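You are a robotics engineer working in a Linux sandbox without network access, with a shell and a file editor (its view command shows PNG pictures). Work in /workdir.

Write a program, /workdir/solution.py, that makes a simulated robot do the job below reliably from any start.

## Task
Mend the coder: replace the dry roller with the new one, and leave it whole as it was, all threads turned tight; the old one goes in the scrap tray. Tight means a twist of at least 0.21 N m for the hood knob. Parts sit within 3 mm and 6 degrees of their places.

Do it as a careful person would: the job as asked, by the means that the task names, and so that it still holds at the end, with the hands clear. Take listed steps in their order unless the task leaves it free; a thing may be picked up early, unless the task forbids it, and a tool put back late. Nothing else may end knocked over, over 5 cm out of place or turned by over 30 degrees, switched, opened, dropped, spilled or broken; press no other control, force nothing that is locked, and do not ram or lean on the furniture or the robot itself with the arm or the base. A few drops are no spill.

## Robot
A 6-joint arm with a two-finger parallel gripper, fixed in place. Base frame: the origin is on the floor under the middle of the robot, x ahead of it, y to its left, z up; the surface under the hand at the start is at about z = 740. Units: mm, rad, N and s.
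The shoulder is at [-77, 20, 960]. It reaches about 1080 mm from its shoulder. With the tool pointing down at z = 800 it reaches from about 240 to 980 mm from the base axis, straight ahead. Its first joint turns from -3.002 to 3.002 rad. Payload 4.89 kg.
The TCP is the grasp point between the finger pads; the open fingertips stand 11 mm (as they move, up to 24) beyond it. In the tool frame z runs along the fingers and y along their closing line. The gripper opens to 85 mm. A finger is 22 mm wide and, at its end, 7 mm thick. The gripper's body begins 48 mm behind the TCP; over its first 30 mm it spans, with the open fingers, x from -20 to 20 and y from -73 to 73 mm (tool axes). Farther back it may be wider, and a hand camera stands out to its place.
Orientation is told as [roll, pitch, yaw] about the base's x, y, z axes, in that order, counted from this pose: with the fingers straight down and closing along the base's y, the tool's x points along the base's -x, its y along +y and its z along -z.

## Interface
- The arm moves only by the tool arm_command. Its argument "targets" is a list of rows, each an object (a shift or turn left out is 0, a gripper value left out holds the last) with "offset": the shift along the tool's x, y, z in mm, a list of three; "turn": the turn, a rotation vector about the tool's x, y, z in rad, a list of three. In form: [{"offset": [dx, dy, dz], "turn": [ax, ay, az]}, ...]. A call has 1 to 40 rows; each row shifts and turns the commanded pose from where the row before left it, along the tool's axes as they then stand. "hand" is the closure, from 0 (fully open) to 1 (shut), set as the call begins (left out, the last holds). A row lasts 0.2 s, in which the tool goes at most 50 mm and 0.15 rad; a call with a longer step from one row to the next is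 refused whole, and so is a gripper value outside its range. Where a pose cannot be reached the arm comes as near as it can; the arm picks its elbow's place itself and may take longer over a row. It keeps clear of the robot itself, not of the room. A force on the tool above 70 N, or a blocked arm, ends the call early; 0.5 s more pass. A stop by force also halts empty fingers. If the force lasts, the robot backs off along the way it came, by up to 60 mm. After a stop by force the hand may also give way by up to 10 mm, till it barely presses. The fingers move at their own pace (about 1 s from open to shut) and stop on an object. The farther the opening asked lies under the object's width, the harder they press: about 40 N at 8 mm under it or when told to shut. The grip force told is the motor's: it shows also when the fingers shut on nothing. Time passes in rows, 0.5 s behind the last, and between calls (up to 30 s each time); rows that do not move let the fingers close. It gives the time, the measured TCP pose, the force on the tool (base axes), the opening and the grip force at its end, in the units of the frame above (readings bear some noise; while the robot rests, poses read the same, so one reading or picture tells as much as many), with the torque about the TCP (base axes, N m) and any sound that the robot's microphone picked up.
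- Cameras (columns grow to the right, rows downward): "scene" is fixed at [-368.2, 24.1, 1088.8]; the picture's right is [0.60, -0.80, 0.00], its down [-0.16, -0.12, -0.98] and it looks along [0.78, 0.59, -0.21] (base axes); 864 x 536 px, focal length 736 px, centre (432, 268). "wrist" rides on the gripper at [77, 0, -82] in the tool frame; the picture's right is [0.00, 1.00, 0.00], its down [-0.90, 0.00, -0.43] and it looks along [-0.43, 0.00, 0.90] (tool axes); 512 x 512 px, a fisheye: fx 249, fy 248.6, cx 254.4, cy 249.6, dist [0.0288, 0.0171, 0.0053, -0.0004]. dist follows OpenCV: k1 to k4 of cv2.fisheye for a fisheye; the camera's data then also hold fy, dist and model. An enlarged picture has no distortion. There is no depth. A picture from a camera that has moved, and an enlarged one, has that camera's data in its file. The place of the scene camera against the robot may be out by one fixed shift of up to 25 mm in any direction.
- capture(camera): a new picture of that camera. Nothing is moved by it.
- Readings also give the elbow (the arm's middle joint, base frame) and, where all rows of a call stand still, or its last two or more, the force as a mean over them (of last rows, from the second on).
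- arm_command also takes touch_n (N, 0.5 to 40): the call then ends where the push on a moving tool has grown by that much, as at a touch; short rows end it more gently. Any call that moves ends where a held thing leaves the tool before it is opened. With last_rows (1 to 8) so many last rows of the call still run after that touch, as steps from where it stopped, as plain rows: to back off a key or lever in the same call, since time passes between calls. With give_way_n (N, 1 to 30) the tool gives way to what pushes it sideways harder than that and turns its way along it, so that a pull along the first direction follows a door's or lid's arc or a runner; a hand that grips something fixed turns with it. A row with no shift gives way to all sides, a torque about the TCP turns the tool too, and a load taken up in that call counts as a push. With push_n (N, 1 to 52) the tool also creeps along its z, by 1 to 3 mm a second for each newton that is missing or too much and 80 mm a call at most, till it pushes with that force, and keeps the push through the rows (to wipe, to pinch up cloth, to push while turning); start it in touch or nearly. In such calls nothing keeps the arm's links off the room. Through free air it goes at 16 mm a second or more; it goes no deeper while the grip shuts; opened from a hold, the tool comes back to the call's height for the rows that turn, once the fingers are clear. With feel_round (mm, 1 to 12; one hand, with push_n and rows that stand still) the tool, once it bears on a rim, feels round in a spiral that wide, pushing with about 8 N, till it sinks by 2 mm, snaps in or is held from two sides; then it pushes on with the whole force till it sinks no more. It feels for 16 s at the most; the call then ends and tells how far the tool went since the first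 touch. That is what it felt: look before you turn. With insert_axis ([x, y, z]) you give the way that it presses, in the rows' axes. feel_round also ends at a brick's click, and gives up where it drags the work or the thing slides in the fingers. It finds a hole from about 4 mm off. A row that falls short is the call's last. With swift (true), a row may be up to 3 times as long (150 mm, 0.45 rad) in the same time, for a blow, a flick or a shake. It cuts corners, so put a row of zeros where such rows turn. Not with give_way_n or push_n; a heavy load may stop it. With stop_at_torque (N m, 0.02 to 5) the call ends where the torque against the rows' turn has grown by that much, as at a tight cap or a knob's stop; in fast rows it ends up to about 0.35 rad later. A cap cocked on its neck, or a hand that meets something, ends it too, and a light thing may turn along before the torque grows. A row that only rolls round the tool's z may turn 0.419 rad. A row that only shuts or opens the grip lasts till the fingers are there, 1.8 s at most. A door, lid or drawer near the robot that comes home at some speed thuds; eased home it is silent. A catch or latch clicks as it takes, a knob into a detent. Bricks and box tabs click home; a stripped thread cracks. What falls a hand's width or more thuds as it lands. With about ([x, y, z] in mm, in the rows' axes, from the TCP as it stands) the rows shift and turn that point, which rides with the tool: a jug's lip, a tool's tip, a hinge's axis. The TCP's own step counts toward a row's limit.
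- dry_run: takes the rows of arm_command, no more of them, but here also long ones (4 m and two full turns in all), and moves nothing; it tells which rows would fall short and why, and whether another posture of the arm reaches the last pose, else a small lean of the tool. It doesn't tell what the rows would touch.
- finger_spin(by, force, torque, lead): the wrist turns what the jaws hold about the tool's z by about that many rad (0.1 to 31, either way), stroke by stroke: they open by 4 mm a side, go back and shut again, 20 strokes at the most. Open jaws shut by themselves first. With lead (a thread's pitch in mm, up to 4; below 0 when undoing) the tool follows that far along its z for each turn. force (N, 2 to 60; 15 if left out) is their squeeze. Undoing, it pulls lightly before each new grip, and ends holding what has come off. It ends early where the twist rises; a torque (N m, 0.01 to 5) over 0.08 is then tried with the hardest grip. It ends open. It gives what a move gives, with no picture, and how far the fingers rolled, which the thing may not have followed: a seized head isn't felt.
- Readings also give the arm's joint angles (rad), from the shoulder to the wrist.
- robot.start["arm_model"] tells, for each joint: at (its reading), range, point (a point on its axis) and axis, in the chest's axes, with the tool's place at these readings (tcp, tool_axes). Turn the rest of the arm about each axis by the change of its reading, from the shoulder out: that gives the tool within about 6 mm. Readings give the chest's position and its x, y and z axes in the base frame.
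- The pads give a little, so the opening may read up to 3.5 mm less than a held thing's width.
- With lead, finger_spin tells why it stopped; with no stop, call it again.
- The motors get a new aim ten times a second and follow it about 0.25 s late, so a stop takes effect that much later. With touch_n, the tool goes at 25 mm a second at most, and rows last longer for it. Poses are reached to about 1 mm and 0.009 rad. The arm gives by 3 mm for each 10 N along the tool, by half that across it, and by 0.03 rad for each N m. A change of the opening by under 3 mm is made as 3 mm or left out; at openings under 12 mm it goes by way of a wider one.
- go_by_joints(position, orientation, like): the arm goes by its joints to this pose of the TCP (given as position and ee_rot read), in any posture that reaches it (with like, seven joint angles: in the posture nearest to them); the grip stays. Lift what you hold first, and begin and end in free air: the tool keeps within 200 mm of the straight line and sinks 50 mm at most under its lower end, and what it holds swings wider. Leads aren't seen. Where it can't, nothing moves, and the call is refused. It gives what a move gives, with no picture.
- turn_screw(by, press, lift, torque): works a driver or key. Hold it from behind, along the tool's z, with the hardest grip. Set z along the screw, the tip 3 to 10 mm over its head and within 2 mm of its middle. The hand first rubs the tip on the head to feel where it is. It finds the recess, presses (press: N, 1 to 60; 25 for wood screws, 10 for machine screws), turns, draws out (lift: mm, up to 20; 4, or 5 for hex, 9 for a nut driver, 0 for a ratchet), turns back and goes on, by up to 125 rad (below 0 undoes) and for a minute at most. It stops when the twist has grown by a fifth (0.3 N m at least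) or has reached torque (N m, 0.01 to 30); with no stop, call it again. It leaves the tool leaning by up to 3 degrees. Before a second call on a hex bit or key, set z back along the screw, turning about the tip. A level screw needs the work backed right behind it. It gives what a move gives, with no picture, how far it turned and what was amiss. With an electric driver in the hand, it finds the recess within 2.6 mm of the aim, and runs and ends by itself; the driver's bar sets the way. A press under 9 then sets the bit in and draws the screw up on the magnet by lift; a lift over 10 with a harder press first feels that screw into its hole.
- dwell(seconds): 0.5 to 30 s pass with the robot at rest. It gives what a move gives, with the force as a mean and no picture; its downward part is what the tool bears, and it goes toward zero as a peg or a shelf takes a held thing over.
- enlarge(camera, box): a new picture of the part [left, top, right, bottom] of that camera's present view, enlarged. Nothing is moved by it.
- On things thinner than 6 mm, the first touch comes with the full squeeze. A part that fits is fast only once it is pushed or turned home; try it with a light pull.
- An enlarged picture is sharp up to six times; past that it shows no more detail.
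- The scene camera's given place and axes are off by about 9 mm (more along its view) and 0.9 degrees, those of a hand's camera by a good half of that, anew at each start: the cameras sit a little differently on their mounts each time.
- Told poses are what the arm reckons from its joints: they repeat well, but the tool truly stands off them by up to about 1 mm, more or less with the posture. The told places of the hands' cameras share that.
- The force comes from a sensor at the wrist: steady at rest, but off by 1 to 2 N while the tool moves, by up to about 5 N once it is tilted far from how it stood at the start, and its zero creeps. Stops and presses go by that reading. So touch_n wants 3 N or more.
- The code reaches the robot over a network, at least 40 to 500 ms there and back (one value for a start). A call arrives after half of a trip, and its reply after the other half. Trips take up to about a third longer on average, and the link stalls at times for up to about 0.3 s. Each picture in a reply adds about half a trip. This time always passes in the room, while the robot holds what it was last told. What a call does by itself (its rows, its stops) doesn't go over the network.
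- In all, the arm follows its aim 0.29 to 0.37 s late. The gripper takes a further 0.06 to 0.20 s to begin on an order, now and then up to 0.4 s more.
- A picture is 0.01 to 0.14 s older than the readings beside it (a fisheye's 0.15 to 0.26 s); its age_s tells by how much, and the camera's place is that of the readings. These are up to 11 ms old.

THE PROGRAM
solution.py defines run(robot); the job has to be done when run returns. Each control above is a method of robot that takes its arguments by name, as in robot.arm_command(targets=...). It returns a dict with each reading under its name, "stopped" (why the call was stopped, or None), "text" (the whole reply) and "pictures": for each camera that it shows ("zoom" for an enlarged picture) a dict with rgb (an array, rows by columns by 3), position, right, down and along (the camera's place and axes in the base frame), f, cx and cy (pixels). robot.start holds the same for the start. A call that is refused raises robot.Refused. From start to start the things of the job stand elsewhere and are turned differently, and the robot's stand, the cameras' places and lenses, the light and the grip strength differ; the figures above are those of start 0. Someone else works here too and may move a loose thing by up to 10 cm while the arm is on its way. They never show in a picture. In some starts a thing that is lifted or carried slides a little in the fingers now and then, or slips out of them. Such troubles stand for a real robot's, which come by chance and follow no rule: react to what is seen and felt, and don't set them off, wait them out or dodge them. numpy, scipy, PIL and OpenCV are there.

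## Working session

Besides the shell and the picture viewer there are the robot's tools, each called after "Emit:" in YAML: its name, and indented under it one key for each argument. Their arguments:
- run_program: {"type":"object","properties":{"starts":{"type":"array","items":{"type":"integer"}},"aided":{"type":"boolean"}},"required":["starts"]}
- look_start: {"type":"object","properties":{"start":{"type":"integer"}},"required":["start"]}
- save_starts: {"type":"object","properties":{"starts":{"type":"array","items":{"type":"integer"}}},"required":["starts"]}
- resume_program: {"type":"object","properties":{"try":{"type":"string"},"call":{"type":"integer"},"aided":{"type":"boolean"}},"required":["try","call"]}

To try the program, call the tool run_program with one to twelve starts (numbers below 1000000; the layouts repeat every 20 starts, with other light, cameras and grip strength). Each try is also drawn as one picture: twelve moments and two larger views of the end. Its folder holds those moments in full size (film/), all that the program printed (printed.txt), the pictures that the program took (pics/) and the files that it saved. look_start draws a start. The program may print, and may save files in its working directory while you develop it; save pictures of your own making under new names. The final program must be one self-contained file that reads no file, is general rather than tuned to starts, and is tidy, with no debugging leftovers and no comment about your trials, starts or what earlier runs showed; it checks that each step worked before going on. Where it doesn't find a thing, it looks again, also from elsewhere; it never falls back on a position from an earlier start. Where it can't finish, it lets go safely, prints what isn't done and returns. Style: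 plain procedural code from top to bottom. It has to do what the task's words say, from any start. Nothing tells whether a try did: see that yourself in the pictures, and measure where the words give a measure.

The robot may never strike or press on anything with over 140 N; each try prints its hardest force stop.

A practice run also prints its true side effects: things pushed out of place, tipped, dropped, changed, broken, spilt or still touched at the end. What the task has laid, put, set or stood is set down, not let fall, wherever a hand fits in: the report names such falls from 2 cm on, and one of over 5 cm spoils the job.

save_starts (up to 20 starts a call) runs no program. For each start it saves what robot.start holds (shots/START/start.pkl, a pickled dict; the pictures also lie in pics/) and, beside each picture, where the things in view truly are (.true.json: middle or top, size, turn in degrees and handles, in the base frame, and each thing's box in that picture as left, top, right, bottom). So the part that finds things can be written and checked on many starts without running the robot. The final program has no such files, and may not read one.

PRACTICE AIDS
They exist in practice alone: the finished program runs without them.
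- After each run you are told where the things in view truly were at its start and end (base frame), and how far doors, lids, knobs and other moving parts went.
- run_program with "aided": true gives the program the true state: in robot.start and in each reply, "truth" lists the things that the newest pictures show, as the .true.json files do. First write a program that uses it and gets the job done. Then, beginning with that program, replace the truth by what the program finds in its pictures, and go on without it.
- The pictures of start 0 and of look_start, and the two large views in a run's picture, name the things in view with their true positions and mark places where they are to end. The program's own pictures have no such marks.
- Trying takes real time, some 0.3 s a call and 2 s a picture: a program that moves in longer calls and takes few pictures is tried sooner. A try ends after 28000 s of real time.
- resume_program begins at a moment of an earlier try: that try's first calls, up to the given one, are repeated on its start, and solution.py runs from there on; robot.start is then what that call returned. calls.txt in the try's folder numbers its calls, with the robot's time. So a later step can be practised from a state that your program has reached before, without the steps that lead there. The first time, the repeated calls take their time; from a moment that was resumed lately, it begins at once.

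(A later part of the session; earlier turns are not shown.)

```bash
cd /workdir && cat src/b_vision.py src/c_motion.py
```

```text
# ---------------------------------------------------------------- pictures

def as_view(picture, reading=None):
    """A picture with its camera; a wrist picture also notes how the hand stood."""
    view = dict(picture, axes=np.column_stack([picture["right"], picture["down"], picture["along"]]), maps={})
    if reading is not None:
        view["tool"] = tool_pose(reading)
        view["opening"] = reading["gripper_width"]
    return view


def camera_pose(view, mount=None):
    if "tool" not in view:
        return view["position"], view["axes"]
    mount = cell["mount"] if mount is None else mount
    return view["position"] + view["axes"] @ mount[:3], view["axes"] @ turned(mount[3:])


def fisheye_radius(view, angle):
    return angle * np.polyval([*view["dist"][::-1], 1], angle ** 2)


def project(view, points, mount=None):
    q = local(camera_pose(view, mount), points)
    if view.get("model") == "fisheye":
        spread = np.maximum(np.hypot(q[..., 0], q[..., 1]), 1e-9)
        scale = fisheye_radius(view, np.arctan2(spread, q[..., 2])) / spread
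    else:
        scale = 1 / np.maximum(q[..., 2], 5)
    focal, centre = [view["f"], view.get("fy", view["f"])], [view["cx"] - 0.5, view["cy"] - 0.5]
    return q[..., :2] * scale[..., None] * focal + centre


def rays(view, pixels):
    q = (np.asarray(pixels, float) - [view["cx"] - 0.5, view["cy"] - 0.5]) / [view["f"], view.get("fy", view["f"])]
    depth = np.ones(q.shape[:-1])
    if view.get("model") == "fisheye":
        radius = np.maximum(np.linalg.norm(q, axis=-1), 1e-9)
        angles = np.linspace(0, 1.5, 300)
        depth = radius / np.tan(np.interp(radius, fisheye_radius(view, angles), angles))
    return unit(np.concatenate([q, depth[..., None]], axis=-1)) @ camera_pose(view)[1].T


def on_level(view, pixels, z):
    eye, way = camera_pose(view)[0], rays(view, pixels)
    return eye + way * ((z - eye[2]) / np.minimum(way[..., 2], -0.02))[..., None]


def sampled(image, pixels):
    pixels = pixels.astype(np.float32)
    return cv2.remap(image, pixels[..., 0], pixels[..., 1], cv2.INTER_LINEAR, borderMode=cv2.BORDER_REPLICATE)


def disc(radius):
    return cv2.getStructuringElement(cv2.MORPH_ELLIPSE, (2 * int(radius) + 1,) * 2)


def usable(view, pixels):
    """Which pixels lie in the picture and show something other than the hand."""
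    height, width = view["rgb"].shape[:2]
    good = (pixels > 3).all(axis=-1) & (pixels < [width - 4, height - 4]).all(axis=-1)
    if "tool" not in view:
        return good
    way = rays(view, pixels)
    if view.get("model") == "fisheye":
        good &= way @ view["axes"][:, 2] > 0.47
    eye, way = local(view["tool"], camera_pose(view)[0]), way @ view["tool"][1]
    half, tip = view["opening"] / 2, finger_reach(view["opening"])
    for x in (20, 12, 0, -12):
        hit = eye + way * ((x - eye[0]) / np.minimum(way[..., 0], -1e-3))[..., None]
        side, back = np.abs(hit[..., 1]), tip - hit[..., 2]
        inner = np.interp(back, [0, 36, tip + 44, tip + 51, tip + 52], [half - 1, half - 1, 12, 9, 0])
        outer = half + 10 + np.maximum(back - 15, 0)
        good &= ~((back > (36 if x == 20 else -2)) & (side >= inner) & (side < outer))
    return good


def usable_map(view):
    if "usable" not in view["maps"]:
        height, width = view["rgb"].shape[:2]
        coarse = usable(view, np.stack(np.meshgrid(np.arange(1.5, width, 4), np.arange(1.5, height, 4)), axis=-1))
        view["maps"]["usable"] = np.kron(coarse, np.ones((4, 4), bool))[:height, :width]
    return view["maps"]["usable"]


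def bench_colour(view):
    some = view["rgb"][::4, ::4][usable_map(view)[::4, ::4]].astype(np.float32)
    pale = some[some.min(axis=1) >= np.minimum(0.7 * some.max(axis=1), np.percentile(some.min(axis=1), 95))]
    return np.maximum(np.median(pale[pale[:, 1] >= 0.75 * np.percentile(pale[:, 1], 90)], axis=0), 1)


def balanced(view):
    """The red, green and blue of the picture, each scaled so that the bench is about 1."""
    if "balanced" not in view["maps"]:
        white = cell["white"] if "tool" in view else bench_colour(view)
        view["maps"]["balanced"] = np.moveaxis(cv2.GaussianBlur(view["rgb"] / white, (0, 0), 1.0), -1, 0)
    return view["maps"]["balanced"]


def shade(view, colour):
    """A picture that steps up at the edge of a thing of that colour."""
    if colour not in view["maps"]:
        red, green, blue = balanced(view)
        view["maps"][colour] = {
            "black": lambda: -np.max([red, green, blue], axis=0),
            "grey": lambda: -2.5 * np.minimum(np.abs((red - blue) / (red + 0.05) - 0.14), 0.2),
            "red": lambda: red - green,
            "amber": lambda: 1.6 * red - 1.4 * green - 0.2 * blue,
            "yellow": lambda: (red + green) / 2 - blue}[colour]()
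    return view["maps"][colour]


def coloured(view, colour):
    """The pixels that have that colour."""
    if ("is", colour) not in view["maps"]:
        red, green, blue = balanced(view)
        warm, yellow = (red - green) / (red + 0.05), (green - blue) / (red + 0.05)
        view["maps"]["is", colour] = usable_map(view) & {
            "black": (red < 0.45) & (np.abs(red - blue) < 0.12),
            "grey": (green > 0.3) & (warm + yellow > 0.06) & (warm + yellow < 0.3),
            "red": (warm > 0.4) & (yellow < 0.13),
            "amber": (warm > 0.13) & (yellow > 0.2 * warm) & (yellow < 1.7 * warm),
            "yellow": (warm < 0.27) & (yellow > 0.4)}[colour]
    return view["maps"]["is", colour]


def bare_bench(view):
    """The pixels of the largest light patch that is crossed by no edge."""
    light = np.log([cv2.GaussianBlur(channel, (0, 0), 1.0) + 0.05 for channel in balanced(view)])
    slope = np.hypot(*np.gradient(light, axis=(1, 2))).max(axis=0)
    plain = (slope < 0.014) & usable_map(view) & (balanced(view).min(axis=0) > 0.45)
    plain = cv2.morphologyEx(plain.astype(np.uint8), cv2.MORPH_OPEN, disc(2))
    _, labels, stats, _ = cv2.connectedComponentsWithStats(plain, connectivity=4)
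    return labels == 1 + np.argmax(np.append(stats[1:, cv2.CC_STAT_AREA], 0))


def from_above(view, mask, z):
    """A grid of points 2 mm apart on that level, and the mask as it falls on them."""
    steps = np.arange(-500.0, 501, 2)
    x, y = np.meshgrid(view["position"][0] + steps, view["position"][1] + steps, indexing="ij")
    grid = np.stack([x, y, np.full_like(x, z)], axis=-1)
    return grid, sampled(mask.astype(np.uint8), project(view, grid))


def patches(view, name, z):
    """Points on that level where the picture has a patch of about the part's colour and size."""
    part = PARTS[name]
    grid, mask = from_above(view, coloured(view, part["colour"]), z)
    mask = cv2.morphologyEx(mask, cv2.MORPH_CLOSE, disc(part["width"] / 12))
    for outline in cv2.findContours(mask, cv2.RETR_LIST, cv2.CHAIN_APPROX_SIMPLE)[0]:
        if cv2.contourArea(outline) < part["radius"] ** 2 / 2:
            cv2.fillPoly(mask, [outline], 1)
    depth, found = 2 * cv2.distanceTransform(mask, cv2.DIST_L2, 5), []
    for least in np.array([0.25, 0.4]) * min(part["width"], part["height"] + 12):
        count, labels = cv2.connectedComponents((depth > least).astype(np.uint8))
        for core in (grid[labels == label] for label in range(1, count)):
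            middle = core.mean(axis=0)
            if np.ptp(core, axis=0).max() < 3.2 * part["radius"] and all(apart(middle, other) > 5 for other in found):
                found.append(middle)
    return found


# ---------------------------------------------------------------- fitting shapes to pictures

def drawn(view, name, pose):
    """The pixels that the part would colour, and the outlines of its pieces and marks."""
    part = PARTS[name]
    eye = local(pose, camera_pose(view)[0])
    shapes, senses = zip(*[(piece, 0) for piece in part["pieces"]],
                         *[(mark, sense) for mark, facing, sense in part["marks"] if unit(eye - mark.mean(axis=0)) @ facing > 0.25])
    pixels = np.clip(project(view, placed(pose, np.vstack(shapes))), -4000, 4000)
    image, outlines = np.zeros(view["rgb"].shape[:2], np.uint8), []
    for shape, sense, corners in zip(shapes, senses, np.split(pixels, np.cumsum([len(shape) for shape in shapes]))):
        order = cv2.convexHull(corners.astype(np.float32), returnPoints=False)[:, 0]
        outlines.append((shape[order], corners[order], sense))
        cv2.fillConvexPoly(image, np.round(corners[order] * 8).astype(np.int32), 0 if sense < 0 else 255, shift=3)
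    return image, outlines


def edge_points(view, name, pose):
    """Points of the part that should lie on an edge, with the picture's direction out of its colour."""
    image, outlines = drawn(view, name, pose)
    points, normals, on_mark = [], [], []
    for corners, pixels, sense in outlines:
        steps = np.roll(pixels, -1, axis=0) - pixels
        ends = np.concatenate([[0], np.cumsum(np.linalg.norm(steps, axis=1))])
        along = np.arange(2, ends[-1], max(5, ends[-1] / 200))
        side = np.searchsorted(ends, along, side="right") - 1
        share = ((along - ends[side]) / (ends[side + 1] - ends[side]))[:, None]
        points.append(corners[side] * (1 - share) + np.roll(corners, -1, axis=0)[side] * share)
        normals.append(unit(steps[side]) @ [[0, -1], [1, 0]] * (sense or 1))
        on_mark.append(np.full(len(side), sense != 0))
    points, normals, on_mark = np.vstack(points), np.vstack(normals), np.concatenate(on_mark)
    if len(points) == 0:
        return points, normals
    pixels = project(view, placed(pose, points))
    outside = on_mark | (sampled(image, (pixels + 2.2 * normals)[None])[0] == 0)
    keep = np.flatnonzero(outside & usable(view, pixels) & usable(view, pixels + 4 * normals))
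    keep = keep[np.unique(pixels[keep] // 4, axis=0, return_index=True)[1]]
    return points[keep], normals[keep]


def likeliest(view, name, guesses, reach, count):
    """So many of the guesses as lie best on the picture's edges, each once it is shifted by up to reach."""
    coarse = 0.5 + PARTS[name]["radius"] / 18
    step = max(1, coarse * view["f"] / np.linalg.norm(guesses[0][0] - view["position"]))
    slope = np.dstack(np.gradient(cv2.GaussianBlur(shade(view, PARTS[name]["colour"]), (0, 0), 0.7 * step))[::-1]) * step
    slope = (slope / np.maximum(np.linalg.norm(slope, axis=-1, keepdims=True), 0.08)).astype(np.float32)
    offsets = step * np.arange(-int(reach / coarse), int(reach / coarse) + 1)
    shifts, rated = np.array(list(itertools.product(offsets, offsets))), []
    for pose in guesses:
        points, normals = edge_points(view, name, pose)
        if len(points) >= 12:
            pixels = project(view, placed(pose, points))
            scores = -np.einsum("spk,pk->s", sampled(slope, pixels + shifts[:, None]), normals) / (len(points) + 15)
            middle = on_level(view, project(view, pose[0]) + shifts[scores.argmax()], pose[0][2])
            rated.append((scores.max(), (middle, pose[1])))
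    return [pose for _, pose in sorted(rated, key=lambda pair: -pair[0])[:count]]


def matched_edges(view, name, pose, reach):
    """The part's edge points, their normals in mm per pixel, and where and whether the picture has that edge."""
    points, normals = edge_points(view, name, pose)
    if len(points) == 0:
        return points, normals, normals, np.zeros(0, bool)
    pixels = project(view, placed(pose, points))
    per_mm = view["f"] / np.linalg.norm(placed(pose, points) - view["position"], axis=1, keepdims=True)
    span = int(np.clip(reach * per_mm.mean(), 2, 60)) + 2
    offsets = np.arange(-span, span + 1)
    profile = sampled(shade(view, PARTS[name]["colour"]), pixels[:, None] + offsets[:, None] * normals[:, None])
    drop = profile[:, :-2] - profile[:, 2:]
    peak = (drop[:, 1:-1] >= drop[:, :-2]) & (drop[:, 1:-1] > drop[:, 2:])
    merit = drop[:, 1:-1] * peak * np.exp(-(offsets[2:-2] / span) ** 2)
    best, rows = merit.argmax(axis=1) + 1, np.arange(len(points))
    before, at, after = drop[rows, best - 1], drop[rows, best], drop[rows, best + 1]
    nudge = np.clip(0.5 * (after - before) / np.maximum(2 * at - before - after, 1e-6), -0.5, 0.5)
    return points, normals / per_mm, pixels + (offsets[best + 1] + nudge)[:, None] * normals, merit.max(axis=1) > 0.025


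def fit(views, poses, play, reaches, axes=np.eye(3), mount_play=(1e-4,) * 6):
    """Move the named parts, and if allowed the camera on its mount, till the edges match.

    play is how far a part is expected to be off, along and about the given axes; reaches is
    how far edges are looked for, round by round. Gives the poses and the mount.
    """
    names = list(poses)
    spread = np.concatenate([play] * len(names) + [mount_play])
    x = np.zeros(len(spread))

    def pose_at(x, name):
        step = x[6 * names.index(name):][:6]
        return poses[name][0] + axes @ step[:3], turned(axes @ step[3:]) @ poses[name][1]

    def misses(x, edges):
        return np.concatenate([
            np.sum((project(view, placed(pose_at(x, name), points), cell["mount"] + x[-6:]) - found) * normals, axis=1)
            for view, name, (points, normals, found, _) in edges])

    for reach in reaches:
        edges = []
        for view, name in itertools.product(views, names):
            remounted = dict(view, position=view["position"] + view["axes"] @ x[-6:-3], axes=view["axes"] @ turned(x[-3:]))
            edges.append((view, name, matched_edges(remounted, name, pose_at(x, name), reach)))
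        trust = np.concatenate([seen * 40 / max(len(seen), 40) for _, _, (*_, seen) in edges])
        miss = misses(x, edges)
        slopes = np.column_stack([(misses(x + step, edges) - miss) * 1e3 if step.max() > 1e-6 else 0 * miss
                                  for step in np.diag(spread) * 1e-3])
        change = np.zeros(len(x))
        for scale in np.array([1, 0.6, 0.35, 0.25, 0.25]) * reach:
            weight = trust / (1 + ((miss + slopes @ change) / scale) ** 2) ** 2 / max(0.3, scale) ** 2
            change = -np.linalg.solve(slopes.T @ (slopes * weight[:, None]) + np.eye(len(x)),
                                      slopes.T @ (weight * miss) + x / spread)
        x = x + change * spread
    return {name: pose_at(x, name) for name in names}, cell["mount"] + x[-6:]


def borne_out(view, name, pose):
    """The share of the part's edge points that the picture bears out, and their excess over the others."""
    points, normals, found, seen = matched_edges(view, name, pose, PARTS[name]["slack"] + 0.9)
    inside = (drawn(view, name, pose)[0] > 0) & usable_map(view)
    if len(points) < 12 or np.sum(coloured(view, PARTS[name]["colour"]) & inside) < 0.3 * inside.sum():
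        return 0.0, -np.inf
    miss = np.abs(np.sum((project(view, placed(pose, points)) - found) * normals, axis=1))
    pixel_size = np.linalg.norm(normals, axis=1, keepdims=True)
    hits = seen & (miss < np.maximum(PARTS[name]["slack"], pixel_size[:, 0]))
    if name == "hood":      # it is clear, so that its inner edges show as well
        beyond = found + unit(normals) * (2 + 1.5 / pixel_size)
        hits &= sampled(coloured(view, "amber").astype(np.uint8), beyond[None])[0] == 0
    return hits.mean(), hits.sum() - 2 * (~hits).sum()


def best_fit(view, name, guesses, play, reach, axes=np.eye(3), least=GOOD_FIT):
    """The pose that fits the picture best, starting from each of the guesses, or None. A near tie goes to the first."""
    reaches = [r for r in (12, 8, 5, 3, 2, 1, 0.6) if r <= reach]
    poses = [fit([view], {name: guess}, play, reaches, axes)[0][name] for guess in guesses]
    good = []
    for pose in poses:
        share, excess = borne_out(view, name, pose)
        sunk = max(0, cell["bench"] - 2 - underside(name, pose))
        if share > least:
            good.append((excess + 8 * (pose is poses[0]) - 10 * sunk, pose))
    return max(good, key=lambda pair: pair[0])[1] if good else None


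# ---------------------------------------------------------------- moving

def hand_pose():
    return tool_pose(cell["reading"])


def hand_angles():
    """The yaw, the lean and the roll that the hand is aimed at."""
    return Rotation.from_matrix(cell["aim"][1] @ FINGERS_DOWN).as_euler("ZXY")[[0, 2, 1]]


def held_pose():
    hand = hand_pose()
    return placed(hand, cell["hold"][0]), hand[1] @ cell["hold"][1]


def crosswise(axes):
    """Whether a part with these axes in the tool's frame lies with top and bottom toward the fingers."""
    return abs(axes[1, 2]) > 0.7


def hold(name, pose):
    """Note how a part sits in the fingers, which set it square to their closing line."""
    hand = hand_pose()
    axes = hand[1].T @ pose[1]
    square = axes[:, 2] * ([0, 1, 0] if crosswise(axes) else [1, 0, 1])
    cell["held"], cell["hold"] = name, (local(hand, pose[0]), swung(axes, square))


def command(call, **arguments):
    """Give the robot an order, and make sure that what was held is still held."""
    reply = cell["reading"] = getattr(cell["robot"], call)(**arguments)
    name = cell["held"]
    if name:
        cell["seen"][name] = held_pose()
        if "left the tool" in reply["text"] or reply["gripper_width"] < cell["span"] - 5:
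            cell["held"], cell["aim"] = None, hand_pose()
            raise RuntimeError(f"the {name} slipped out of the fingers")
    return reply


def rows_to(position, angles, longest=45, widest=0.14):
    """Rows along a straight line, turning the way that keeps the last joint off its ends."""
    (start, axes), start_angles = cell["aim"], hand_angles()
    turn = np.append(angles, 0)[:3] - start_angles
    sweep = wrapped(heading(position - cell["pivot"]) - heading(start - cell["pivot"]))
    wrist = cell["reading"]["joint angles"][6] + sweep
    turn[0] = wrist - wrapped(wrist - turn[0])
    count = 1 + int(max(np.linalg.norm(position - start) / longest, np.linalg.norm(turn) / widest))
    rows = []
    for share in np.arange(1, count + 1) / count:
        following = tool_axes(*(start_angles + share * turn))
        rows.append({"offset": ((position - start) @ axes / count).tolist(),
                     "turn": Rotation.from_matrix(axes.T @ following).as_rotvec().tolist()})
        axes = following
    return rows


def in_reach(path, angles):
    """Whether the hand can get to each of these points in turn."""
    onward = np.diff(path, axis=0) @ tool_axes(*angles)
    rows = rows_to(path[0], angles, 300, 0.8) + [{"offset": step.tolist()} for step in onward]
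    return "would fall short" not in cell["robot"].dry_run(targets=rows)


def move(position, angles=None, longest=45, **options):
    """Go in a straight line. Tells whether a touch that was asked for ended the move."""
    angles = hand_angles() if angles is None else angles
    start, axes = cell["aim"][0], tool_axes(*angles)
    rows = rows_to(position, angles, min(longest, 25) if cell["held"] else longest) + [STILL] * 2
    for first in range(0, len(rows), 40):
        reply = command("arm_command", targets=rows[first:first + 40], **options)
        if reply["stopped"]:
            break
    here, way = hand_pose(), unit(position - start)
    twist = Rotation.from_matrix(here[1] @ axes.T).as_rotvec()
    if "touch_n" in options and "as much as was asked" in (reply["stopped"] or ""):
        cell["aim"] = start + way * ((here[0] - start) @ way), axes
        return True
    if reply["stopped"] or np.linalg.norm(here[0] - position) > 8 or np.linalg.norm(twist) > 0.06:
        cell["aim"] = here
        raise RuntimeError(f"the arm stopped short ({reply['stopped']})")
    cell["aim"] = position + 0.5 * (here[0] - position), turned(0.4 * twist) @ axes
    return False


def closure(opening):
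    return float(np.clip(1 - opening / 85, 0, 1))


def set_fingers(opening):
    return command("arm_command", targets=[STILL], hand=closure(opening))["gripper_width"]


def approach(position, angles, **options):
    """Go to a place in the air, or as near to it as the arm reaches."""
    outward = unit((position - cell["pivot"]) * [1, 1, 0])
    for nearer in (0, 30, 60, 100, 150, 220, 300, -100):
        if in_reach([position - nearer * outward], angles):
            return move(position - nearer * outward, angles, **options)
    raise RuntimeError("the arm does not reach that far")


def aloft(point, height=TRAVEL_HEIGHT):
    """The place over a point where the hand can travel: what it holds clears the coder at any lean."""
    hang = np.linalg.norm(corners_of(cell["held"], cell["hold"]), axis=1).max() if cell["held"] else 0
    return at_height(point, max(height, CODER_HEIGHT + hang))


def rise():
    if cell["aim"][0][2] < aloft(cell["aim"][0])[2] - 5:
        approach(aloft(cell["aim"][0]), hand_angles())


def hover(point, height=TRAVEL_HEIGHT, yaw=None, **options):
    """Go over a point with the fingers down. With each new attempt the camera looks from another side."""
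    rise()
    if yaw is None:
        yaw = cell["facing"] + (0, 0.9, -0.9, 1.8, -1.8)[cell["attempt"] % 5]
    approach(aloft(point, height), (yaw, 0), **options)


def felt_top(name, pose, force=4):
    """The height of a part's top, by a touch of the shut fingers from above."""
    top = pose[0] + UP * (PARTS[name]["height"] / 2 + finger_reach(0))
    move(aloft(top), hand=1.0)
    if not move(top - 15 * UP, longest=10, touch_n=force):
        raise RuntimeError(f"the fingers do not find the top of the {name}")
    height = hand_pose()[0][2] - finger_reach(0)
    rise()
    return height
```

```bash
cd /workdir && cat src/d_look.py
```

```text
# ---------------------------------------------------------------- looking

def wide_view():
    return as_view(cell["robot"].capture(camera="wrist")["pictures"]["wrist"], cell["reading"])


def close_view(point, radius):
    """An enlarged picture of what lies round a point, or the whole one if that takes up most of it."""
    first, hand = cell["first view"], hand_pose()
    lens = dict(first, position=placed(hand, local(first["tool"], first["position"])),
                axes=hand[1] @ first["tool"][1].T @ first["axes"])
    middle, size = project(lens, point), np.array(first["rgb"].shape[1::-1])
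    half = max(40, lens["f"] * radius / np.linalg.norm(point - lens["position"]))
    if half > 130 or np.linalg.norm(middle - size / 2) + half > size.min() / 2:
        return wide_view()
    box = [int(edge) for edge in np.concatenate([middle - half, middle + half])]
    return as_view(cell["robot"].enlarge(camera="wrist", box=box)["pictures"]["zoom"], cell["reading"])


def twins(name, pose):
    """The pose, and those that are easily taken for it: upside down, or with the lobes between."""
    turns = {"knob": [UP * 0.42, UP * -0.42, [np.pi, 0, 0]], "cap": [[np.pi, 0, 0]]}.get(name, [])
    return [pose] + [(pose[0], pose[1] @ turned(turn)) for turn in turns]


def seen_again(name, pose):
    """The part's pose if it still is about where it was, else None."""
    view = close_view(pose[0], PARTS[name]["radius"] + 25)
    level, loose = (4, 4, 0.2, 0.002, 0.002, 0.15), (4, 4, 4, 0.1, 0.1, 0.15)
    for play, least in ((level, 0.75), (loose, 0.75), (level, 0.5)):
        found = best_fit(view, name, twins(name, pose), play, 5, least=least)
        if found:
            return found
    return None


def resting_poses(view, name, patch, ways, levels):
    """Poses of a part that shows as this patch and lies in one of these ways on one of these levels over the bench."""
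    pixel = project(view, patch)
    return [(on_level(view, pixel, cell["bench"] + level - underside(name, (np.zeros(3), axes))), axes)
            for axes in ways for level in levels]


def sighted(name):
    """The part's pose as the camera finds it from here, else None. A tipped hood is always made out afresh."""
    part, last = PARTS[name], cell["seen"].get(name)
    found = last and (name != "hood" or tilt(last) < 0.3) and seen_again(name, last)
    if found:
        return found
    near, reach = (last or cell["coder"])[0], 4 + part["radius"] / 7
    spots = sorted(patches(wide_view(), name, cell["bench"] + 0.7 * part["height"]), key=lambda spot: apart(spot, near))
    views = []
    for spot in spots[:8]:
        views.append(close_view(spot, part["radius"] + 35))
        guesses = likeliest(views[-1], name, resting_poses(views[-1], name, spot, part["rests"], [0]), 25, 16)
        found = best_fit(views[-1], name, guesses, (8, 8, 0.2, 0.002, 0.002, 0.3), reach, least=0.75)
        if found:
            return found
    for spot, view in zip(spots[:4], views):
        levels = [0, 36, 80] if apart(spot, cell["coder"][0]) < 150 else [0]
        guesses = resting_poses(view, name, spot, part["rests"] + part.get("leans", []), levels)
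        found = best_fit(view, name, likeliest(view, name, guesses, 25, 40), (8, 8, 8, 0.3, 0.3, 0.3), reach)
        if found:
            return found
    return None


def locate(name):
    """Look for a part where it last was, then from above all round the coder. Ends over it."""
    around = [(0, -60), (220, -60), (-220, -60), (0, -280), (320, 60), (-320, 60), (280, -280), (-280, -280)]
    lookouts = [(placed(cell["coder"], [x, y, 0]), SURVEY_HEIGHT) for x, y in around]
    if name in cell["seen"]:
        lookouts.insert(0, (cell["seen"][name][0], TRAVEL_HEIGHT))
    for point, height in lookouts:
        hover(point, height, **({} if cell["held"] else {"hand": 0.0}))
        pose = sighted(name)
        if pose and (height > TRAVEL_HEIGHT or apart(pose[0], point) > 20):
            cell["seen"][name] = pose
            hover(pose[0])
            pose = sighted(name)
        if pose:
            cell["seen"][name] = pose
            return pose
        cell["seen"].pop(name, None)
    raise RuntimeError(f"the {name} is nowhere to be seen")


def check_hold():
    """Measure how the part sits in the fingers. Tells whether the picture showed it."""
    name, (middle, axes), tool = cell["held"], held_pose(), hand_pose()[1]
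    view = close_view(middle, PARTS[name]["radius"] + 25)
    found = best_fit(view, name, twins(name, (middle, axes)), (3, 1, 4, 0.002, 0.02, 0.2), 5, tool, 0.72)
    if not found:
        guesses = [guess for x, z, swing in itertools.product(range(-10, 11, 5), range(-15, 16, 5), (0, -0.2, 0.2, -0.4, 0.4))
                   for guess in twins(name, (middle + tool @ [x, 0, z], turned(tool[:, 1] * swing) @ axes))]
        guesses = [(middle, axes)] + likeliest(view, name, guesses, 0, 12)
        found = best_fit(view, name, guesses, (5, 1, 5, 0.002, 0.1, 0.2), 5, tool, 0.6)
    if found:
        hold(name, found)
    return bool(found)


def bench_room(name=None, pose=None):
    """A grid of points on the bench, and how far each is from anything but bare bench and this part."""
    view = wide_view()
    bare = bare_bench(view)
    if name:
        halo = 12 * view["f"] / np.linalg.norm(pose[0] - view["position"])
        bare |= cv2.dilate(drawn(view, name, pose)[0], disc(halo)) > 0
    grid, bare = from_above(view, bare, cell["bench"])
    bare = cv2.morphologyEx(bare, cv2.MORPH_CLOSE, disc(2))
    return grid, 2 * (cv2.distanceTransform(bare, cv2.DIST_L2, 5) - cv2.distanceTransform(1 - bare, cv2.DIST_L2, 5))


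def crowding(hand, opening):
    """How near the fingers, the gripper's body, the camera and the wrist would come to other things."""
    (grid, room), side = cell["room"], opening / 2
    points = placed(hand, np.vstack([
        block((-11, 11), (-side - 5, side + 5), (20,)), block((0,), (-side - 25, side + 25), (-20,)),
        block((-20, 20), (-73, 73), (-55,)), block((70, 100), (-15, 15), (-65,)), block((-40, 40), (0,), (-150, -240, -330))]))
    gaps = sampled(room, ((points - grid[0, 0]) / 2)[None, :, 1::-1])[0]
    crowded = np.exp(-(np.maximum(gaps, -40) + 0.4 * (points[:, 2] - cell["bench"])) / 15).sum()
    points = placed(hand, np.vstack([
        block((-11, 0, 11), (-side - 8, -side, side, side + 8), (finger_reach(opening), 0)),
        block((-14, 0, 14), (-side - 30, -side - 15, side + 15, side + 30), (-25,)),
        block((-20, 0, 20), np.linspace(-73, 73, 15), (-48,)), block(np.linspace(30, 100, 8), np.linspace(-20, 20, 5), (-62,))]))
    return crowded + np.clip(8 - coder_gaps(points).min(), 0, 20) ** 2 / 8


def coder_in_view(view, patch):
    """The poses of hood and knob, if the coder stands at this amber patch."""
    guesses = [(at_height(patch, PARTS["hood"]["seat"][2]), axes) for axes in attitudes([0], range(0, 360, 10))]
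    hood = best_fit(view, "hood", likeliest(view, "hood", guesses, 35, 6), (10, 10, 10, 0.002, 0.002, 0.3), 8)
    for axes in ([hood[1], hood[1] @ turned(UP * np.pi)] if hood else []):
        middle = placed((hood[0], axes), np.subtract(PARTS["knob"]["seat"], PARTS["hood"]["seat"]))
        knob = best_fit(view, "knob", twins("knob", (middle, axes)), (4, 4, 4, 0.002, 0.002, 0.3), 5)
        if knob:
            return {"hood": (hood[0], axes), "knob": knob}
    return None


def search_coder():
    """Look where the scene camera has something amber, then all along the bench."""
    scene = as_view(cell["robot"].capture(camera="scene")["pictures"]["scene"])
    _, _, stats, middles = cv2.connectedComponentsWithStats(coloured(scene, "amber").astype(np.uint8))
    largest = np.argsort(-stats[1:, cv2.CC_STAT_AREA])[:2]
    lookouts = [on_level(scene, middles[1 + label], cell["bench"] + 66) for label in largest]
    lookouts = [point for point in lookouts if 350 < apart(point, cell["pivot"]) < 1100]
    lookouts += [cell["pivot"] + turned(UP * angle) @ [650, 0, 0] for angle in (1.4, 0.9, 0.45, 0, -0.45, -0.9, -1.4)]
    for point in lookouts:
        outward = unit((point - cell["pivot"]) * [1, 1, 0])
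        hover(point - 70 * outward, SURVEY_HEIGHT, heading(outward), hand=0.0)
        view = wide_view()
        cell["white"] = bench_colour(view)
        for patch in patches(view, "hood", cell["bench"] + 96):
            for yaw in heading(patch - cell["pivot"]) + np.array([0, 0.8, -0.8]):
                hover(patch, SURVEY_HEIGHT, yaw)
                poses = coder_in_view(close_view(patch, 130), patch)
                if poses:
                    return poses
    raise RuntimeError("the coder is nowhere to be seen")


def measure_coder():
    """Find the coder, and from three views of it and a touch, its place and the camera's place on its mount."""
    cell["mount"] = np.zeros(6)
    (middle, axes), views = search_coder()["hood"], []
    for yaw in heading(axes[:, 0]) + np.array([np.pi, 0, np.pi / 2]):
        hover(middle + turned(UP * yaw) @ [40, 0, 0], yaw=yaw)
        views.append(close_view(middle + 30 * UP, 85))
    near, far = coder_in_view(views[0], middle), coder_in_view(views[1], middle)
    if not near or not far:
        raise RuntimeError("the coder is not made out from close by")
    poses = {name: (at_height((near[name][0] + far[name][0]) / 2, PARTS[name]["seat"][2]), near[name][1]) for name in near}
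    cell["mount"][:3] = (poses["hood"][0] - near["hood"][0]) @ views[0]["axes"]
    for touched in (False, True):
        poses = {name: (at_height(pose[0], PARTS[name]["seat"][2]), turned(UP * heading(pose[1][:, 0])))
                 for name, pose in poses.items()}
        poses, cell["mount"] = fit(views, poses, (5, 5, 1e-4, 1e-4, 1e-4, 0.1), (5, 3, 3, 2, 1, 1, 0.6),
                                   mount_play=(6, 6, 6, 0.012, 0.012, 0.012))
        if min(np.mean([borne_out(view, name, poses[name])[0] for view in views]) for name in poses) < GOOD_FIT:
            raise RuntimeError("the views of the coder do not agree")
        if not touched:
            cell["bench"] = felt_top("knob", poses["knob"]) - PARTS["knob"]["seat"][2] - PARTS["knob"]["height"] / 2
    axes = poses["hood"][1]
    origins = [poses[name][0] - axes @ PARTS[name]["seat"] for name in poses]
    cell["coder"], cell["facing"] = (np.mean(origins, axis=0), axes), heading(axes[:, 1])
    cell["seen"] = {name: seat_pose(name) for name in ("hood", "cap", "dry roller")} | {"knob": poses["knob"]}
```

```bash
cd /workdir && cat src/e_job.py; cat harness.py drop.py lg.sh
```

```text
# ---------------------------------------------------------------- handling parts

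def open_width(span):
    return min(85, span + 24)


def fingertips(axes, span):
    """How far the fingertips reach below the TCP as they close on something that wide."""
    side = open_width(span) / 2 + 7
    return -(block((-11, 11), (-side, side), (finger_reach(span),)) @ axes.T)[:, 2].min()


def grip_point(name, pose, axes):
    """The TCP's place to grip a part: the part no deeper than the pads, the fingertips short of what it rests on."""
    x, _, z = local((pose[0], axes), corners_of(name, pose)).T
    point = pose[0] - max(PARTS[name]["grip"], -z[np.abs(x) < 20].min() - 18) * axes[:, 2]
    lowest = point[2] - fingertips(axes, breadth(name, pose, axes[:, 1]))
    return point + axes[:, 2] * max(0, underside(name, pose) + 2 - lowest) / axes[2, 2]


def upright_lean(name, axes):
    """The lean that sets a part upright which has these axes in the tool's frame.

    A hood held crosswise is stood on end, from where the next grip can right it.
    """
    if name == "dry roller" or (crosswise(axes) and name != "hood"):
        return 0.0
    x, _, z = FINGERS_DOWN @ axes[:, 0 if crosswise(axes) else 2]
    lean = -np.arctan2(x, z)
    lean = (lean + 1.2) % np.pi - 1.2 if name == "new roller" or crosswise(axes) else (lean + 2.4) % (2 * np.pi) - 2.4
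    return lean if abs(lean) > 0.025 else 0.0


def seat_yaw(name):
    """The yaw at which the fingers pass the print wheel and the stud; it is reversed with each new attempt."""
    return cell["facing"] if name == "knob" else heading(cell["coder"][1][:, 0]) + np.pi * (cell["attempt"] % 2)


def closing_lines(name, pose):
    """The directions in which the fingers can close squarely on a part."""
    if name == "hood":
        lines = [line for line in pose[1].T[1:] if abs(line[2]) < 0.75]
    elif np.sin(tilt(pose)) > 0.15:
        lines = [unit(np.cross(UP, pose[1][:, 2]))] + ([pose[1][:, 2]] if np.sin(tilt(pose)) > 0.95 else [])
    else:
        lines = list(ring(1, 0, 48)[:24] @ cell["coder"][1].T)
    return lines + [-line for line in lines]


def choose_grip(name, pose):
    """The hand's angles to take a part: in reach, clear of other things, and fit to set it upright."""
    if on_seat(name, pose):
        return seat_yaw(name), 0
    options = []
    for line, lean in itertools.product(closing_lines(name, pose), (0, -0.3, -0.55, 0.3)):
        yaw, roll = heading(line) - np.pi / 2, np.arcsin(line[2])
        axes = tool_axes(yaw, lean, roll)
        point, held = grip_point(name, pose, axes), axes.T @ pose[1]
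        needed = upright_lean(name, held)
        cost = crowding((point, axes), open_width(breadth(name, pose, line)))
        cost += 0.05 * abs(wrapped(yaw - cell["facing"])) + 2 * abs(lean) + 2 * abs(roll)
        cost += 5 * abs(needed - np.clip(needed, *LEAN_RANGE)) + 6 * (crosswise(held) and name != "dry roller")
        cost += sum(5 for other in cell["in vain"] if abs(wrapped(yaw - other)) < 0.2)
        options.append((cost, (yaw, lean, roll), point, point - 70 * axes[:, 2]))
    for _, angles, point, before in sorted(options, key=lambda option: option[0]):
        if in_reach([aloft(before), before, point, aloft(point)], angles):
            cell["in vain"].append(angles[0])
            return angles
    raise RuntimeError(f"the {name} is out of reach")


def straddle(name, pose):
    """Bring the open fingers down round a part, looking at it on the way. Gives its pose."""
    cell["room"] = bench_room(name, pose)
    angles = choose_grip(name, pose)
    axes = tool_axes(*angles)
    cell["span"] = breadth(name, pose, axes[:, 1])
    move(aloft(grip_point(name, pose, axes) - 70 * axes[:, 2]), angles, hand=closure(open_width(cell["span"])))
    for back in (70, 35, 0):
        if move(grip_point(name, pose, axes) - back * axes[:, 2], angles, longest=10, touch_n=4):
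            raise RuntimeError(f"the hand touched something on its way to the {name}")
        found = seen_again(name, pose)
        cell["seen"][name] = found or pose
        if not found or abs((found[0] - hand_pose()[0]) @ axes[:, 1]) > 7 or found[1][:, 2] @ pose[1][:, 2] < 0.9:
            raise RuntimeError(f"the {name} does not lie as it did")
        if abs(angles[1]) < 0.4 or np.linalg.norm(found[0] - pose[0]) > 6:
            pose = found
    return pose


def spin_knob(way, **options):
    """Turn the knob on its stud until finger_spin names a reason to stop. Gives that reply."""
    seat, start = seat_pose("knob")[0], hand_pose()[0][2]
    turns = 0
    for _ in range(7):
        reply = command("finger_spin", by=25 * way, force=20, lead=THREAD_PITCH * way, **options)
        cell["aim"] = hand_pose()
        if reply["stopped"] or "stopped:" in reply["text"]:
            return reply
        turns += float(reply["fingers rolled"]) / (2 * np.pi)
        lift = np.clip(start - turns * THREAD_PITCH - seat[2] - PARTS["knob"]["grip"], 0, THREAD_LENGTH)
        move(seat + UP * (PARTS["knob"]["grip"] + lift), (hand_angles()[0], 0))
    raise RuntimeError("the knob turns without end")


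def take(name, pose):
    """Grip a part and lift it; the knob is first turned off its stud."""
    pose = straddle(name, pose)
    if name == "knob" and on_seat(name, pose):
        depth = hand_pose()[0][2] - pose[0][2]
        spin_knob(-1)
        pose = hand_pose()[0] - UP * depth, hand_pose()[1] @ FINGERS_DOWN @ turned(UP * np.pi / 2)
    else:
        set_fingers(cell["span"] - 8)
    if abs(cell["reading"]["gripper_width"] - cell["span"]) > 4:
        set_fingers(open_width(cell["span"]))
        raise RuntimeError(f"the fingers did not close on the {name}")
    hold(name, pose)
    cell["in vain"] = []
    cell["set down"].discard(name)
    move(cell["aim"][0] + 20 * UP, longest=5)
    rise()


def release():
    cell["set down"].add(cell["held"])
    cell["held"] = None
    set_fingers(open_width(cell["span"]))
    rise()


def resting_hand(point, height, yaw):
    """The TCP's place and the angles that rest the held part, as upright as they can, at that height over the bench."""
    name, (middle, held) = cell["held"], cell["hold"]
    angles = yaw, np.clip(upright_lean(name, held), *LEAN_RANGE)
    axes = tool_axes(*angles)
    below = max(-underside(name, (axes @ middle, axes @ held)), fingertips(axes, cell["span"]))
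    return at_height(point - axes @ middle, height + below), angles


def lower_onto(point, height, yaw):
    """Set the held part down on something at that height over the bench."""
    name = cell["held"]
    rest, angles = resting_hand(point, height, yaw)
    move(aloft(rest), angles)
    for clear in (25, -8, -25):
        check_hold()
        rest, angles = resting_hand(point, height, yaw)
        if move(rest + clear * UP, angles, longest=10, touch_n=4):
            break
    else:
        raise RuntimeError(f"the {name} came to no rest")
    check_hold()
    middle, axes = held_pose()
    if min(hand_pose()[0][2] - rest[2], underside(name, (middle, axes)) - cell["bench"] - height) > 12:
        raise RuntimeError(f"something is in the way of the {name}")
    if abs(axes[2, 2]) > 0.9:
        axes = swung(axes, UP)
    cell["seen"][name] = at_height(middle, height - underside(name, (np.zeros(3), axes))), axes
    release()


def park():
    """Set the held part down on a bare spot before the coder. A second try looks at the bench anew."""
    name = cell["held"]
    if not cell["room"]:
        hover(cell["coder"][0], yaw=cell["facing"])
        cell["room"] = bench_room()
    check_hold()
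    grid, room = cell["room"]
    x, y, _ = np.moveaxis(local(cell["coder"], grid), -1, 0)
    stretch = np.maximum(apart(np.moveaxis(grid, -1, 0), cell["pivot"]) - 720, 0)
    cost = np.hypot(x, y) + stretch + 6 * np.maximum(PARTS[name]["radius"] + 70 - room, 0) + 1000 * (y > -100)
    best = np.unravel_index(cost.argmin(), cost.shape)
    options = []
    for turn in np.radians(np.arange(-165, 181, 15)):
        rest, angles = resting_hand(grid[best], 0, hand_angles()[0] + turn)
        options.append((crowding((rest, tool_axes(*angles)), open_width(cell["span"])) + 0.1 * abs(turn), angles, rest))
    cell["room"] = None
    if room[best] < PARTS[name]["radius"] + 15:
        raise RuntimeError(f"there is no room on the bench for the {name}")
    for _, angles, rest in sorted(options, key=lambda option: option[0]):
        if in_reach([aloft(rest), rest], angles):
            return lower_onto(grid[best], 0, angles[0])
    raise RuntimeError(f"the arm does not reach the free spot for the {name}")


def seating_pose(name):
    """The TCP's place and the hand's angles that put the held part on its seat."""
    if not check_hold():
        raise RuntimeError(f"the picture does not show how the {name} sits in the fingers")
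    part, (middle, axes) = PARTS[name], cell["hold"]
    lean = upright_lean(name, axes)
    overlap = finger_reach(cell["span"]) - middle[2] + part["height"] / 2
    if crosswise(axes) or abs(lean) > 0.15 or abs(middle[0]) > max(8, part["radius"] / 4) \
            or not 4 < overlap < part["height"] + 0.5:
        raise RuntimeError(f"the {name} needs a new grip")
    yaw = seat_yaw(name)
    if name == "hood":
        yaw = heading(cell["coder"][1][:, 0]) - heading(tool_axes(0, lean) @ axes[:, 0])
    rest = seat_pose(name)[0] + UP * (THREAD_LENGTH if name == "knob" else 0)
    return rest - tool_axes(yaw, lean) @ middle, (yaw, lean)


def seat(name):
    """Lower the held part onto its seat, feeling round for it if need be, and let go once it is down."""
    entry = UP * PARTS[name]["entry"]
    goal, angles = seating_pose(name)
    move(aloft(goal), angles)
    for _ in range(3):
        for _ in range(3):
            move(goal + entry, angles, longest=20)
            goal, angles = seating_pose(name)
            if apart(hand_pose()[0], goal) < 0.8:
                break
        move(goal + entry, angles)
        move(goal - 5 * UP, angles, longest=10, touch_n=5)
        if hand_pose()[0][2] > goal[2] + 1.8:
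            command("arm_command", targets=[STILL] * 5, push_n=12, feel_round=5)
            cell["aim"] = hand_pose()
        if hand_pose()[0][2] < goal[2] + 2.5:
            cell["held"] = None
            set_fingers(open_width(cell["span"]))
            return
        move(cell["aim"][0] * [1, 1, 0] + UP * (goal + entry)[2], longest=10)
    raise RuntimeError(f"the {name} does not go onto its seat")


# ---------------------------------------------------------------- the steps of the job

def take_off(name):
    pose = locate(name)
    x, y, _ = local(cell["coder"], pose[0])
    if abs(x) < 110 + PARTS[name]["radius"] and abs(y) < 55 + PARTS[name]["radius"]:
        take(name, pose)
        park()


def in_tray(pose, tray):
    return (np.abs(local(tray, pose[0])) < [55, 40, 22]).all()


def scrap(name):
    """Put a part into the scrap tray, unless it was set down there, and see that it lies there."""
    for last in (False, True):
        tray, pose = locate("tray"), locate(name)
        if in_tray(pose, tray) and name in cell["set down"]:
            return
        if last:
            raise RuntimeError(f"the {name} does not lie in the tray")
        take(name, pose)
        tray = locate("tray")
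        across = heading(tray[1][:, 1])
        lower_onto(tray[0], 4, across if np.cos(across - cell["facing"]) > 0 else across + np.pi)


def tighten_knob():
    """Screw the knob down from where it stands on the stud."""
    move(seat_pose("knob")[0] + UP * (PARTS["knob"]["grip"] + THREAD_LENGTH), (cell["facing"], 0))
    if "rose to the torque" not in spin_knob(1, torque=TIGHT)["text"]:
        raise RuntimeError("the knob did not come tight")


def put_on(name):
    """Put a part on its seat, and check by eye and by touch that it is home."""
    take(name, locate(name))
    seat(name)
    if name == "knob":
        tighten_knob()
    rise()
    hover(seat_pose(name)[0], yaw=hand_angles()[0], hand=0.0)
    cell["seen"][name] = seat_pose(name)
    pose = sighted(name)
    if not pose or not on_seat(name, pose):
        raise RuntimeError(f"the {name} is not on its seat")
    cell["seen"][name] = pose
    if "roller" not in name:
        high = felt_top(name, pose, 12 if name == "cap" else 4) - seat_pose(name)[0][2] - PARTS[name]["height"] / 2
        if high > 1.5:
            raise RuntimeError(f"the {name} stands {high:.1f} mm too high")


def persist(step, *arguments):
    """Try a step till it works, each time with an empty hand. Tells whether it did."""
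    for cell["attempt"] in range(ATTEMPTS):
        try:
            rise()
            if cell["held"]:
                park()
            step(*arguments)
            return True
        except (RuntimeError, cell["robot"].Refused) as mishap:
            print(f"Trying again: {mishap}.")
    return False


def hands_clear():
    """Leave the hand open and high. What could not be parked is lowered where it is."""
    if cell["held"]:
        move(at_height(cell["aim"][0], 20), longest=10, touch_n=4)
        release()
    rise()
    set_fingers(85)


def run(robot):
    start = robot.start
    chest = np.array(start["chest position"], float), np.array(start["chest axes"], float).T
    cell.update({"robot": robot, "reading": start, "bench": 740.0, "mount": np.zeros(6), "held": None, "seen": {},
                 "room": None, "in vain": [], "set down": set(), "pivot": placed(chest, start["arm_model"]["point"][0]),
                 "first view": as_view(start["pictures"]["wrist"], start)})
    cell["aim"] = hand_pose()
    steps = [("find the coder", measure_coder),
             ("unscrew the knob", take_off, "knob"),
             ("lift the hood off", take_off, "hood"),
             ("pull the cap off", take_off, "cap"),
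             ("put the dry roller into the scrap tray", scrap, "dry roller"),
             ("put the new roller on", put_on, "new roller"),
             ("press the cap on", put_on, "cap"),
             ("put the hood on", put_on, "hood"),
             ("screw the knob tight", put_on, "knob")]
    while steps and persist(*steps[0][1:]):
        steps.pop(0)
    persist(rise)
    try:
        hands_clear()
    except (RuntimeError, robot.Refused) as mishap:
        print(f"The hand may not be clear: {mishap}.")
    print("Not done: " + "; ".join(step[0] for step in steps) + "." if steps else "The coder is mended.")


# ======== development harness
import sys,time,pickle,io,warnings; warnings.filterwarnings('ignore',message='Gimbal')
_run=run
TN={'knob':'hood knob','hood':'amber hood','cap':'red retaining cap','dry roller':'dry roller','new roller':'new roller','tray':'scrap tray'}
_log=None; _views=[]; _n=[0]; _tr=[None]
def _p(*a): print(*a,file=_log,flush=True)
def _f(x):
    if isinstance(x,tuple) and len(x)==2 and getattr(x[1],'shape',None)==(3,3): return f"{x[0].round(1)}{np.degrees(Rotation.from_matrix(x[1]).as_euler('ZYZ' if x[1][2,2]<.9999 else 'ZYX')).round(1)}"
    if isinstance(x,dict): return 'view' if 'rgb' in x else str({k:_f(v) for k,v in x.items()})
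    if isinstance(x,(list,tuple)): return '['+','.join(_f(v) for v in x[:3])+']'
    if isinstance(x,(float,np.floating)): return f'{x:.2f}'
    if isinstance(x,np.ndarray): return str(x.round(2)) if x.size<7 else 'arr'
    return str(x)
class _R:
    def __init__(s,r): s.r=r; s.start=r.start; s.Refused=r.Refused
    def __getattr__(s,name):
        def f(**kw):
            r=getattr(s.r,name)(**kw); _n[0]+=1
            if 'position' in r:
                extra=[l for l in r['text'].split('\n') if l.split(':')[0] not in ('time','position','ee_rot','ft_force','mean force','torque','gripper_width','grasp_force','joint angles','elbow','chest position','chest axes',"joints allow a turn about the tool's z of")]
                _p('     ',_n[0],name,{k:(round(v,2) if isinstance(v,float) else v) for k,v in kw.items() if k!='targets'},'t',r['time'],r['position'],r['ee_rot'],'F',r.get('mean force',r['ft_force']),'T',r['torque'],'w',r['gripper_width'],'j7',r['joint angles'][6],[e.replace('the force on the tool changed by as much as was asked; the commanded pose now lies on the row\'s line, as far along as the tool got','TOUCH')[:250] for e in extra] or '')
            elif name=='dry_run':
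                if 'would fall short' in r: _p('     ',_n[0],'dry_run short')
            else:
                _tr[0]=r.get('truth')
                _p('     ',_n[0],name,kw.get('box',''),'truth',[(t['name'][:9],t['centre'],t['yaw'],t['tilt']) for t in r.get('truth',[]) if 'centre' in t and t['name']!='leaflet'] or '')
            return r
        return f
def _trace(name):
    g=globals()[name]
    def f(*a,**k):
        if name not in('best_fit','borne_out','seen_again','check_hold','felt_top','choose_grip','seating_pose','sighted','patches'): _p(name,*[_f(x) for x in a if not callable(x)])
        t=time.time()
        try: r=g(*a,**k)
        except RuntimeError as e: _p('!!',name,e); raise
        if name=='best_fit':
            v=a[0]
            e=[e for e in _views if e['v']['rgb'] is v['rgb']][-1]
            e['fits'].append((a[1],a[2],a[3:],r))
            _p('   fit',e['n'],a[1],len(a[2]),'from',_f(a[2][0]) if a[2] else '','->',_f(r),_f(borne_out(v,a[1],r)[0]) if r else '',f'{time.time()-t:.1f}s')
        elif name=='check_hold': _p('   hold',r,cell['hold'][0].round(1),'lean',round(np.degrees(upright_lean(cell['held'],cell['hold'][1])),1))
        elif name in('felt_top','choose_grip','seating_pose','patches'): _p('  ',name,'->',_f(r) if name!='patches' else [p.round().tolist() for p in r])
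        elif name=='measure_coder': _p('   coder',_f(cell['coder']),cell['mount'].round(3))
        return r
    globals()[name]=f
for _name in 'best_fit check_hold felt_top choose_grip seating_pose patches locate take park seat lower_onto put_on take_off scrap measure_coder tighten_knob'.split(): _trace(_name)
_as_view=as_view
def as_view(picture,reading=None):
    v=_as_view(picture,reading)
    if reading is not None and 'white' in cell: _views.append(dict(n=_n[0],v={k:x for k,x in v.items() if k!='maps'},fits=[],truth=_tr[0],cell={k:cell.get(k) for k in('mount','white','bench','coder','held','hold','facing')}))
    return v
def run(robot):
    global _log
    np.set_printoptions(precision=2,suppress=True,linewidth=200)
    _log=open('log.txt','w')
    try: _run(_R(robot))
    except Exception as e:
        import traceback; _p('!! CRASH',traceback.format_exc()); print('CRASH',repr(e)[:100])
    finally:
        for e in _views: e['v']['rgb']=cv2.imencode('.jpg',e['v']['rgb'],[1,97])[1]
        pickle.dump(_views,open('views.pkl','wb'))


# ======== drop test: lets go of a carried part at random
import random,os
_rnd=random.Random(os.urandom(8)); _drops=[]
DROP={'knob':.0,'hood':.45,'cap':.0,'dry roller':.0,'new roller':.0}; MAXDROPS=1
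_ga=_R.__getattr__
def _ga2(s,name):
    f=_ga(s,name)
    def g(**kw):
        n=cell.get('held')
        if name=='arm_command' and n and 'touch_n' not in kw and len(_drops)<MAXDROPS and n not in _drops:
            way=sum(np.linalg.norm(t['offset']) for t in kw['targets'])
            if way>70 and _rnd.random()<DROP[n]:
                _drops.append(n); k=_rnd.randint(1,max(1,len(kw['targets'])-4)); T=kw['targets']
                f(targets=T[:k])
                f(targets=T[k:k+3],hand=closure(min(85,cell['span']+10)))
                r=f(targets=[STILL],hand=closure(cell['span']-8)); _p('!! DROPPED',n,r['position'])
                return r
        return f(**kw)
    return g
_R.__getattr__=_ga2
#!/bin/bash
sed 's/truth.*//' $1/log.txt | grep -v "enlarge\|capture" | awk '/arm_command/ && !/TOUCH|heard|feel|stopped|left/ {next} {print}' | cut -c1-${2:-220}
```

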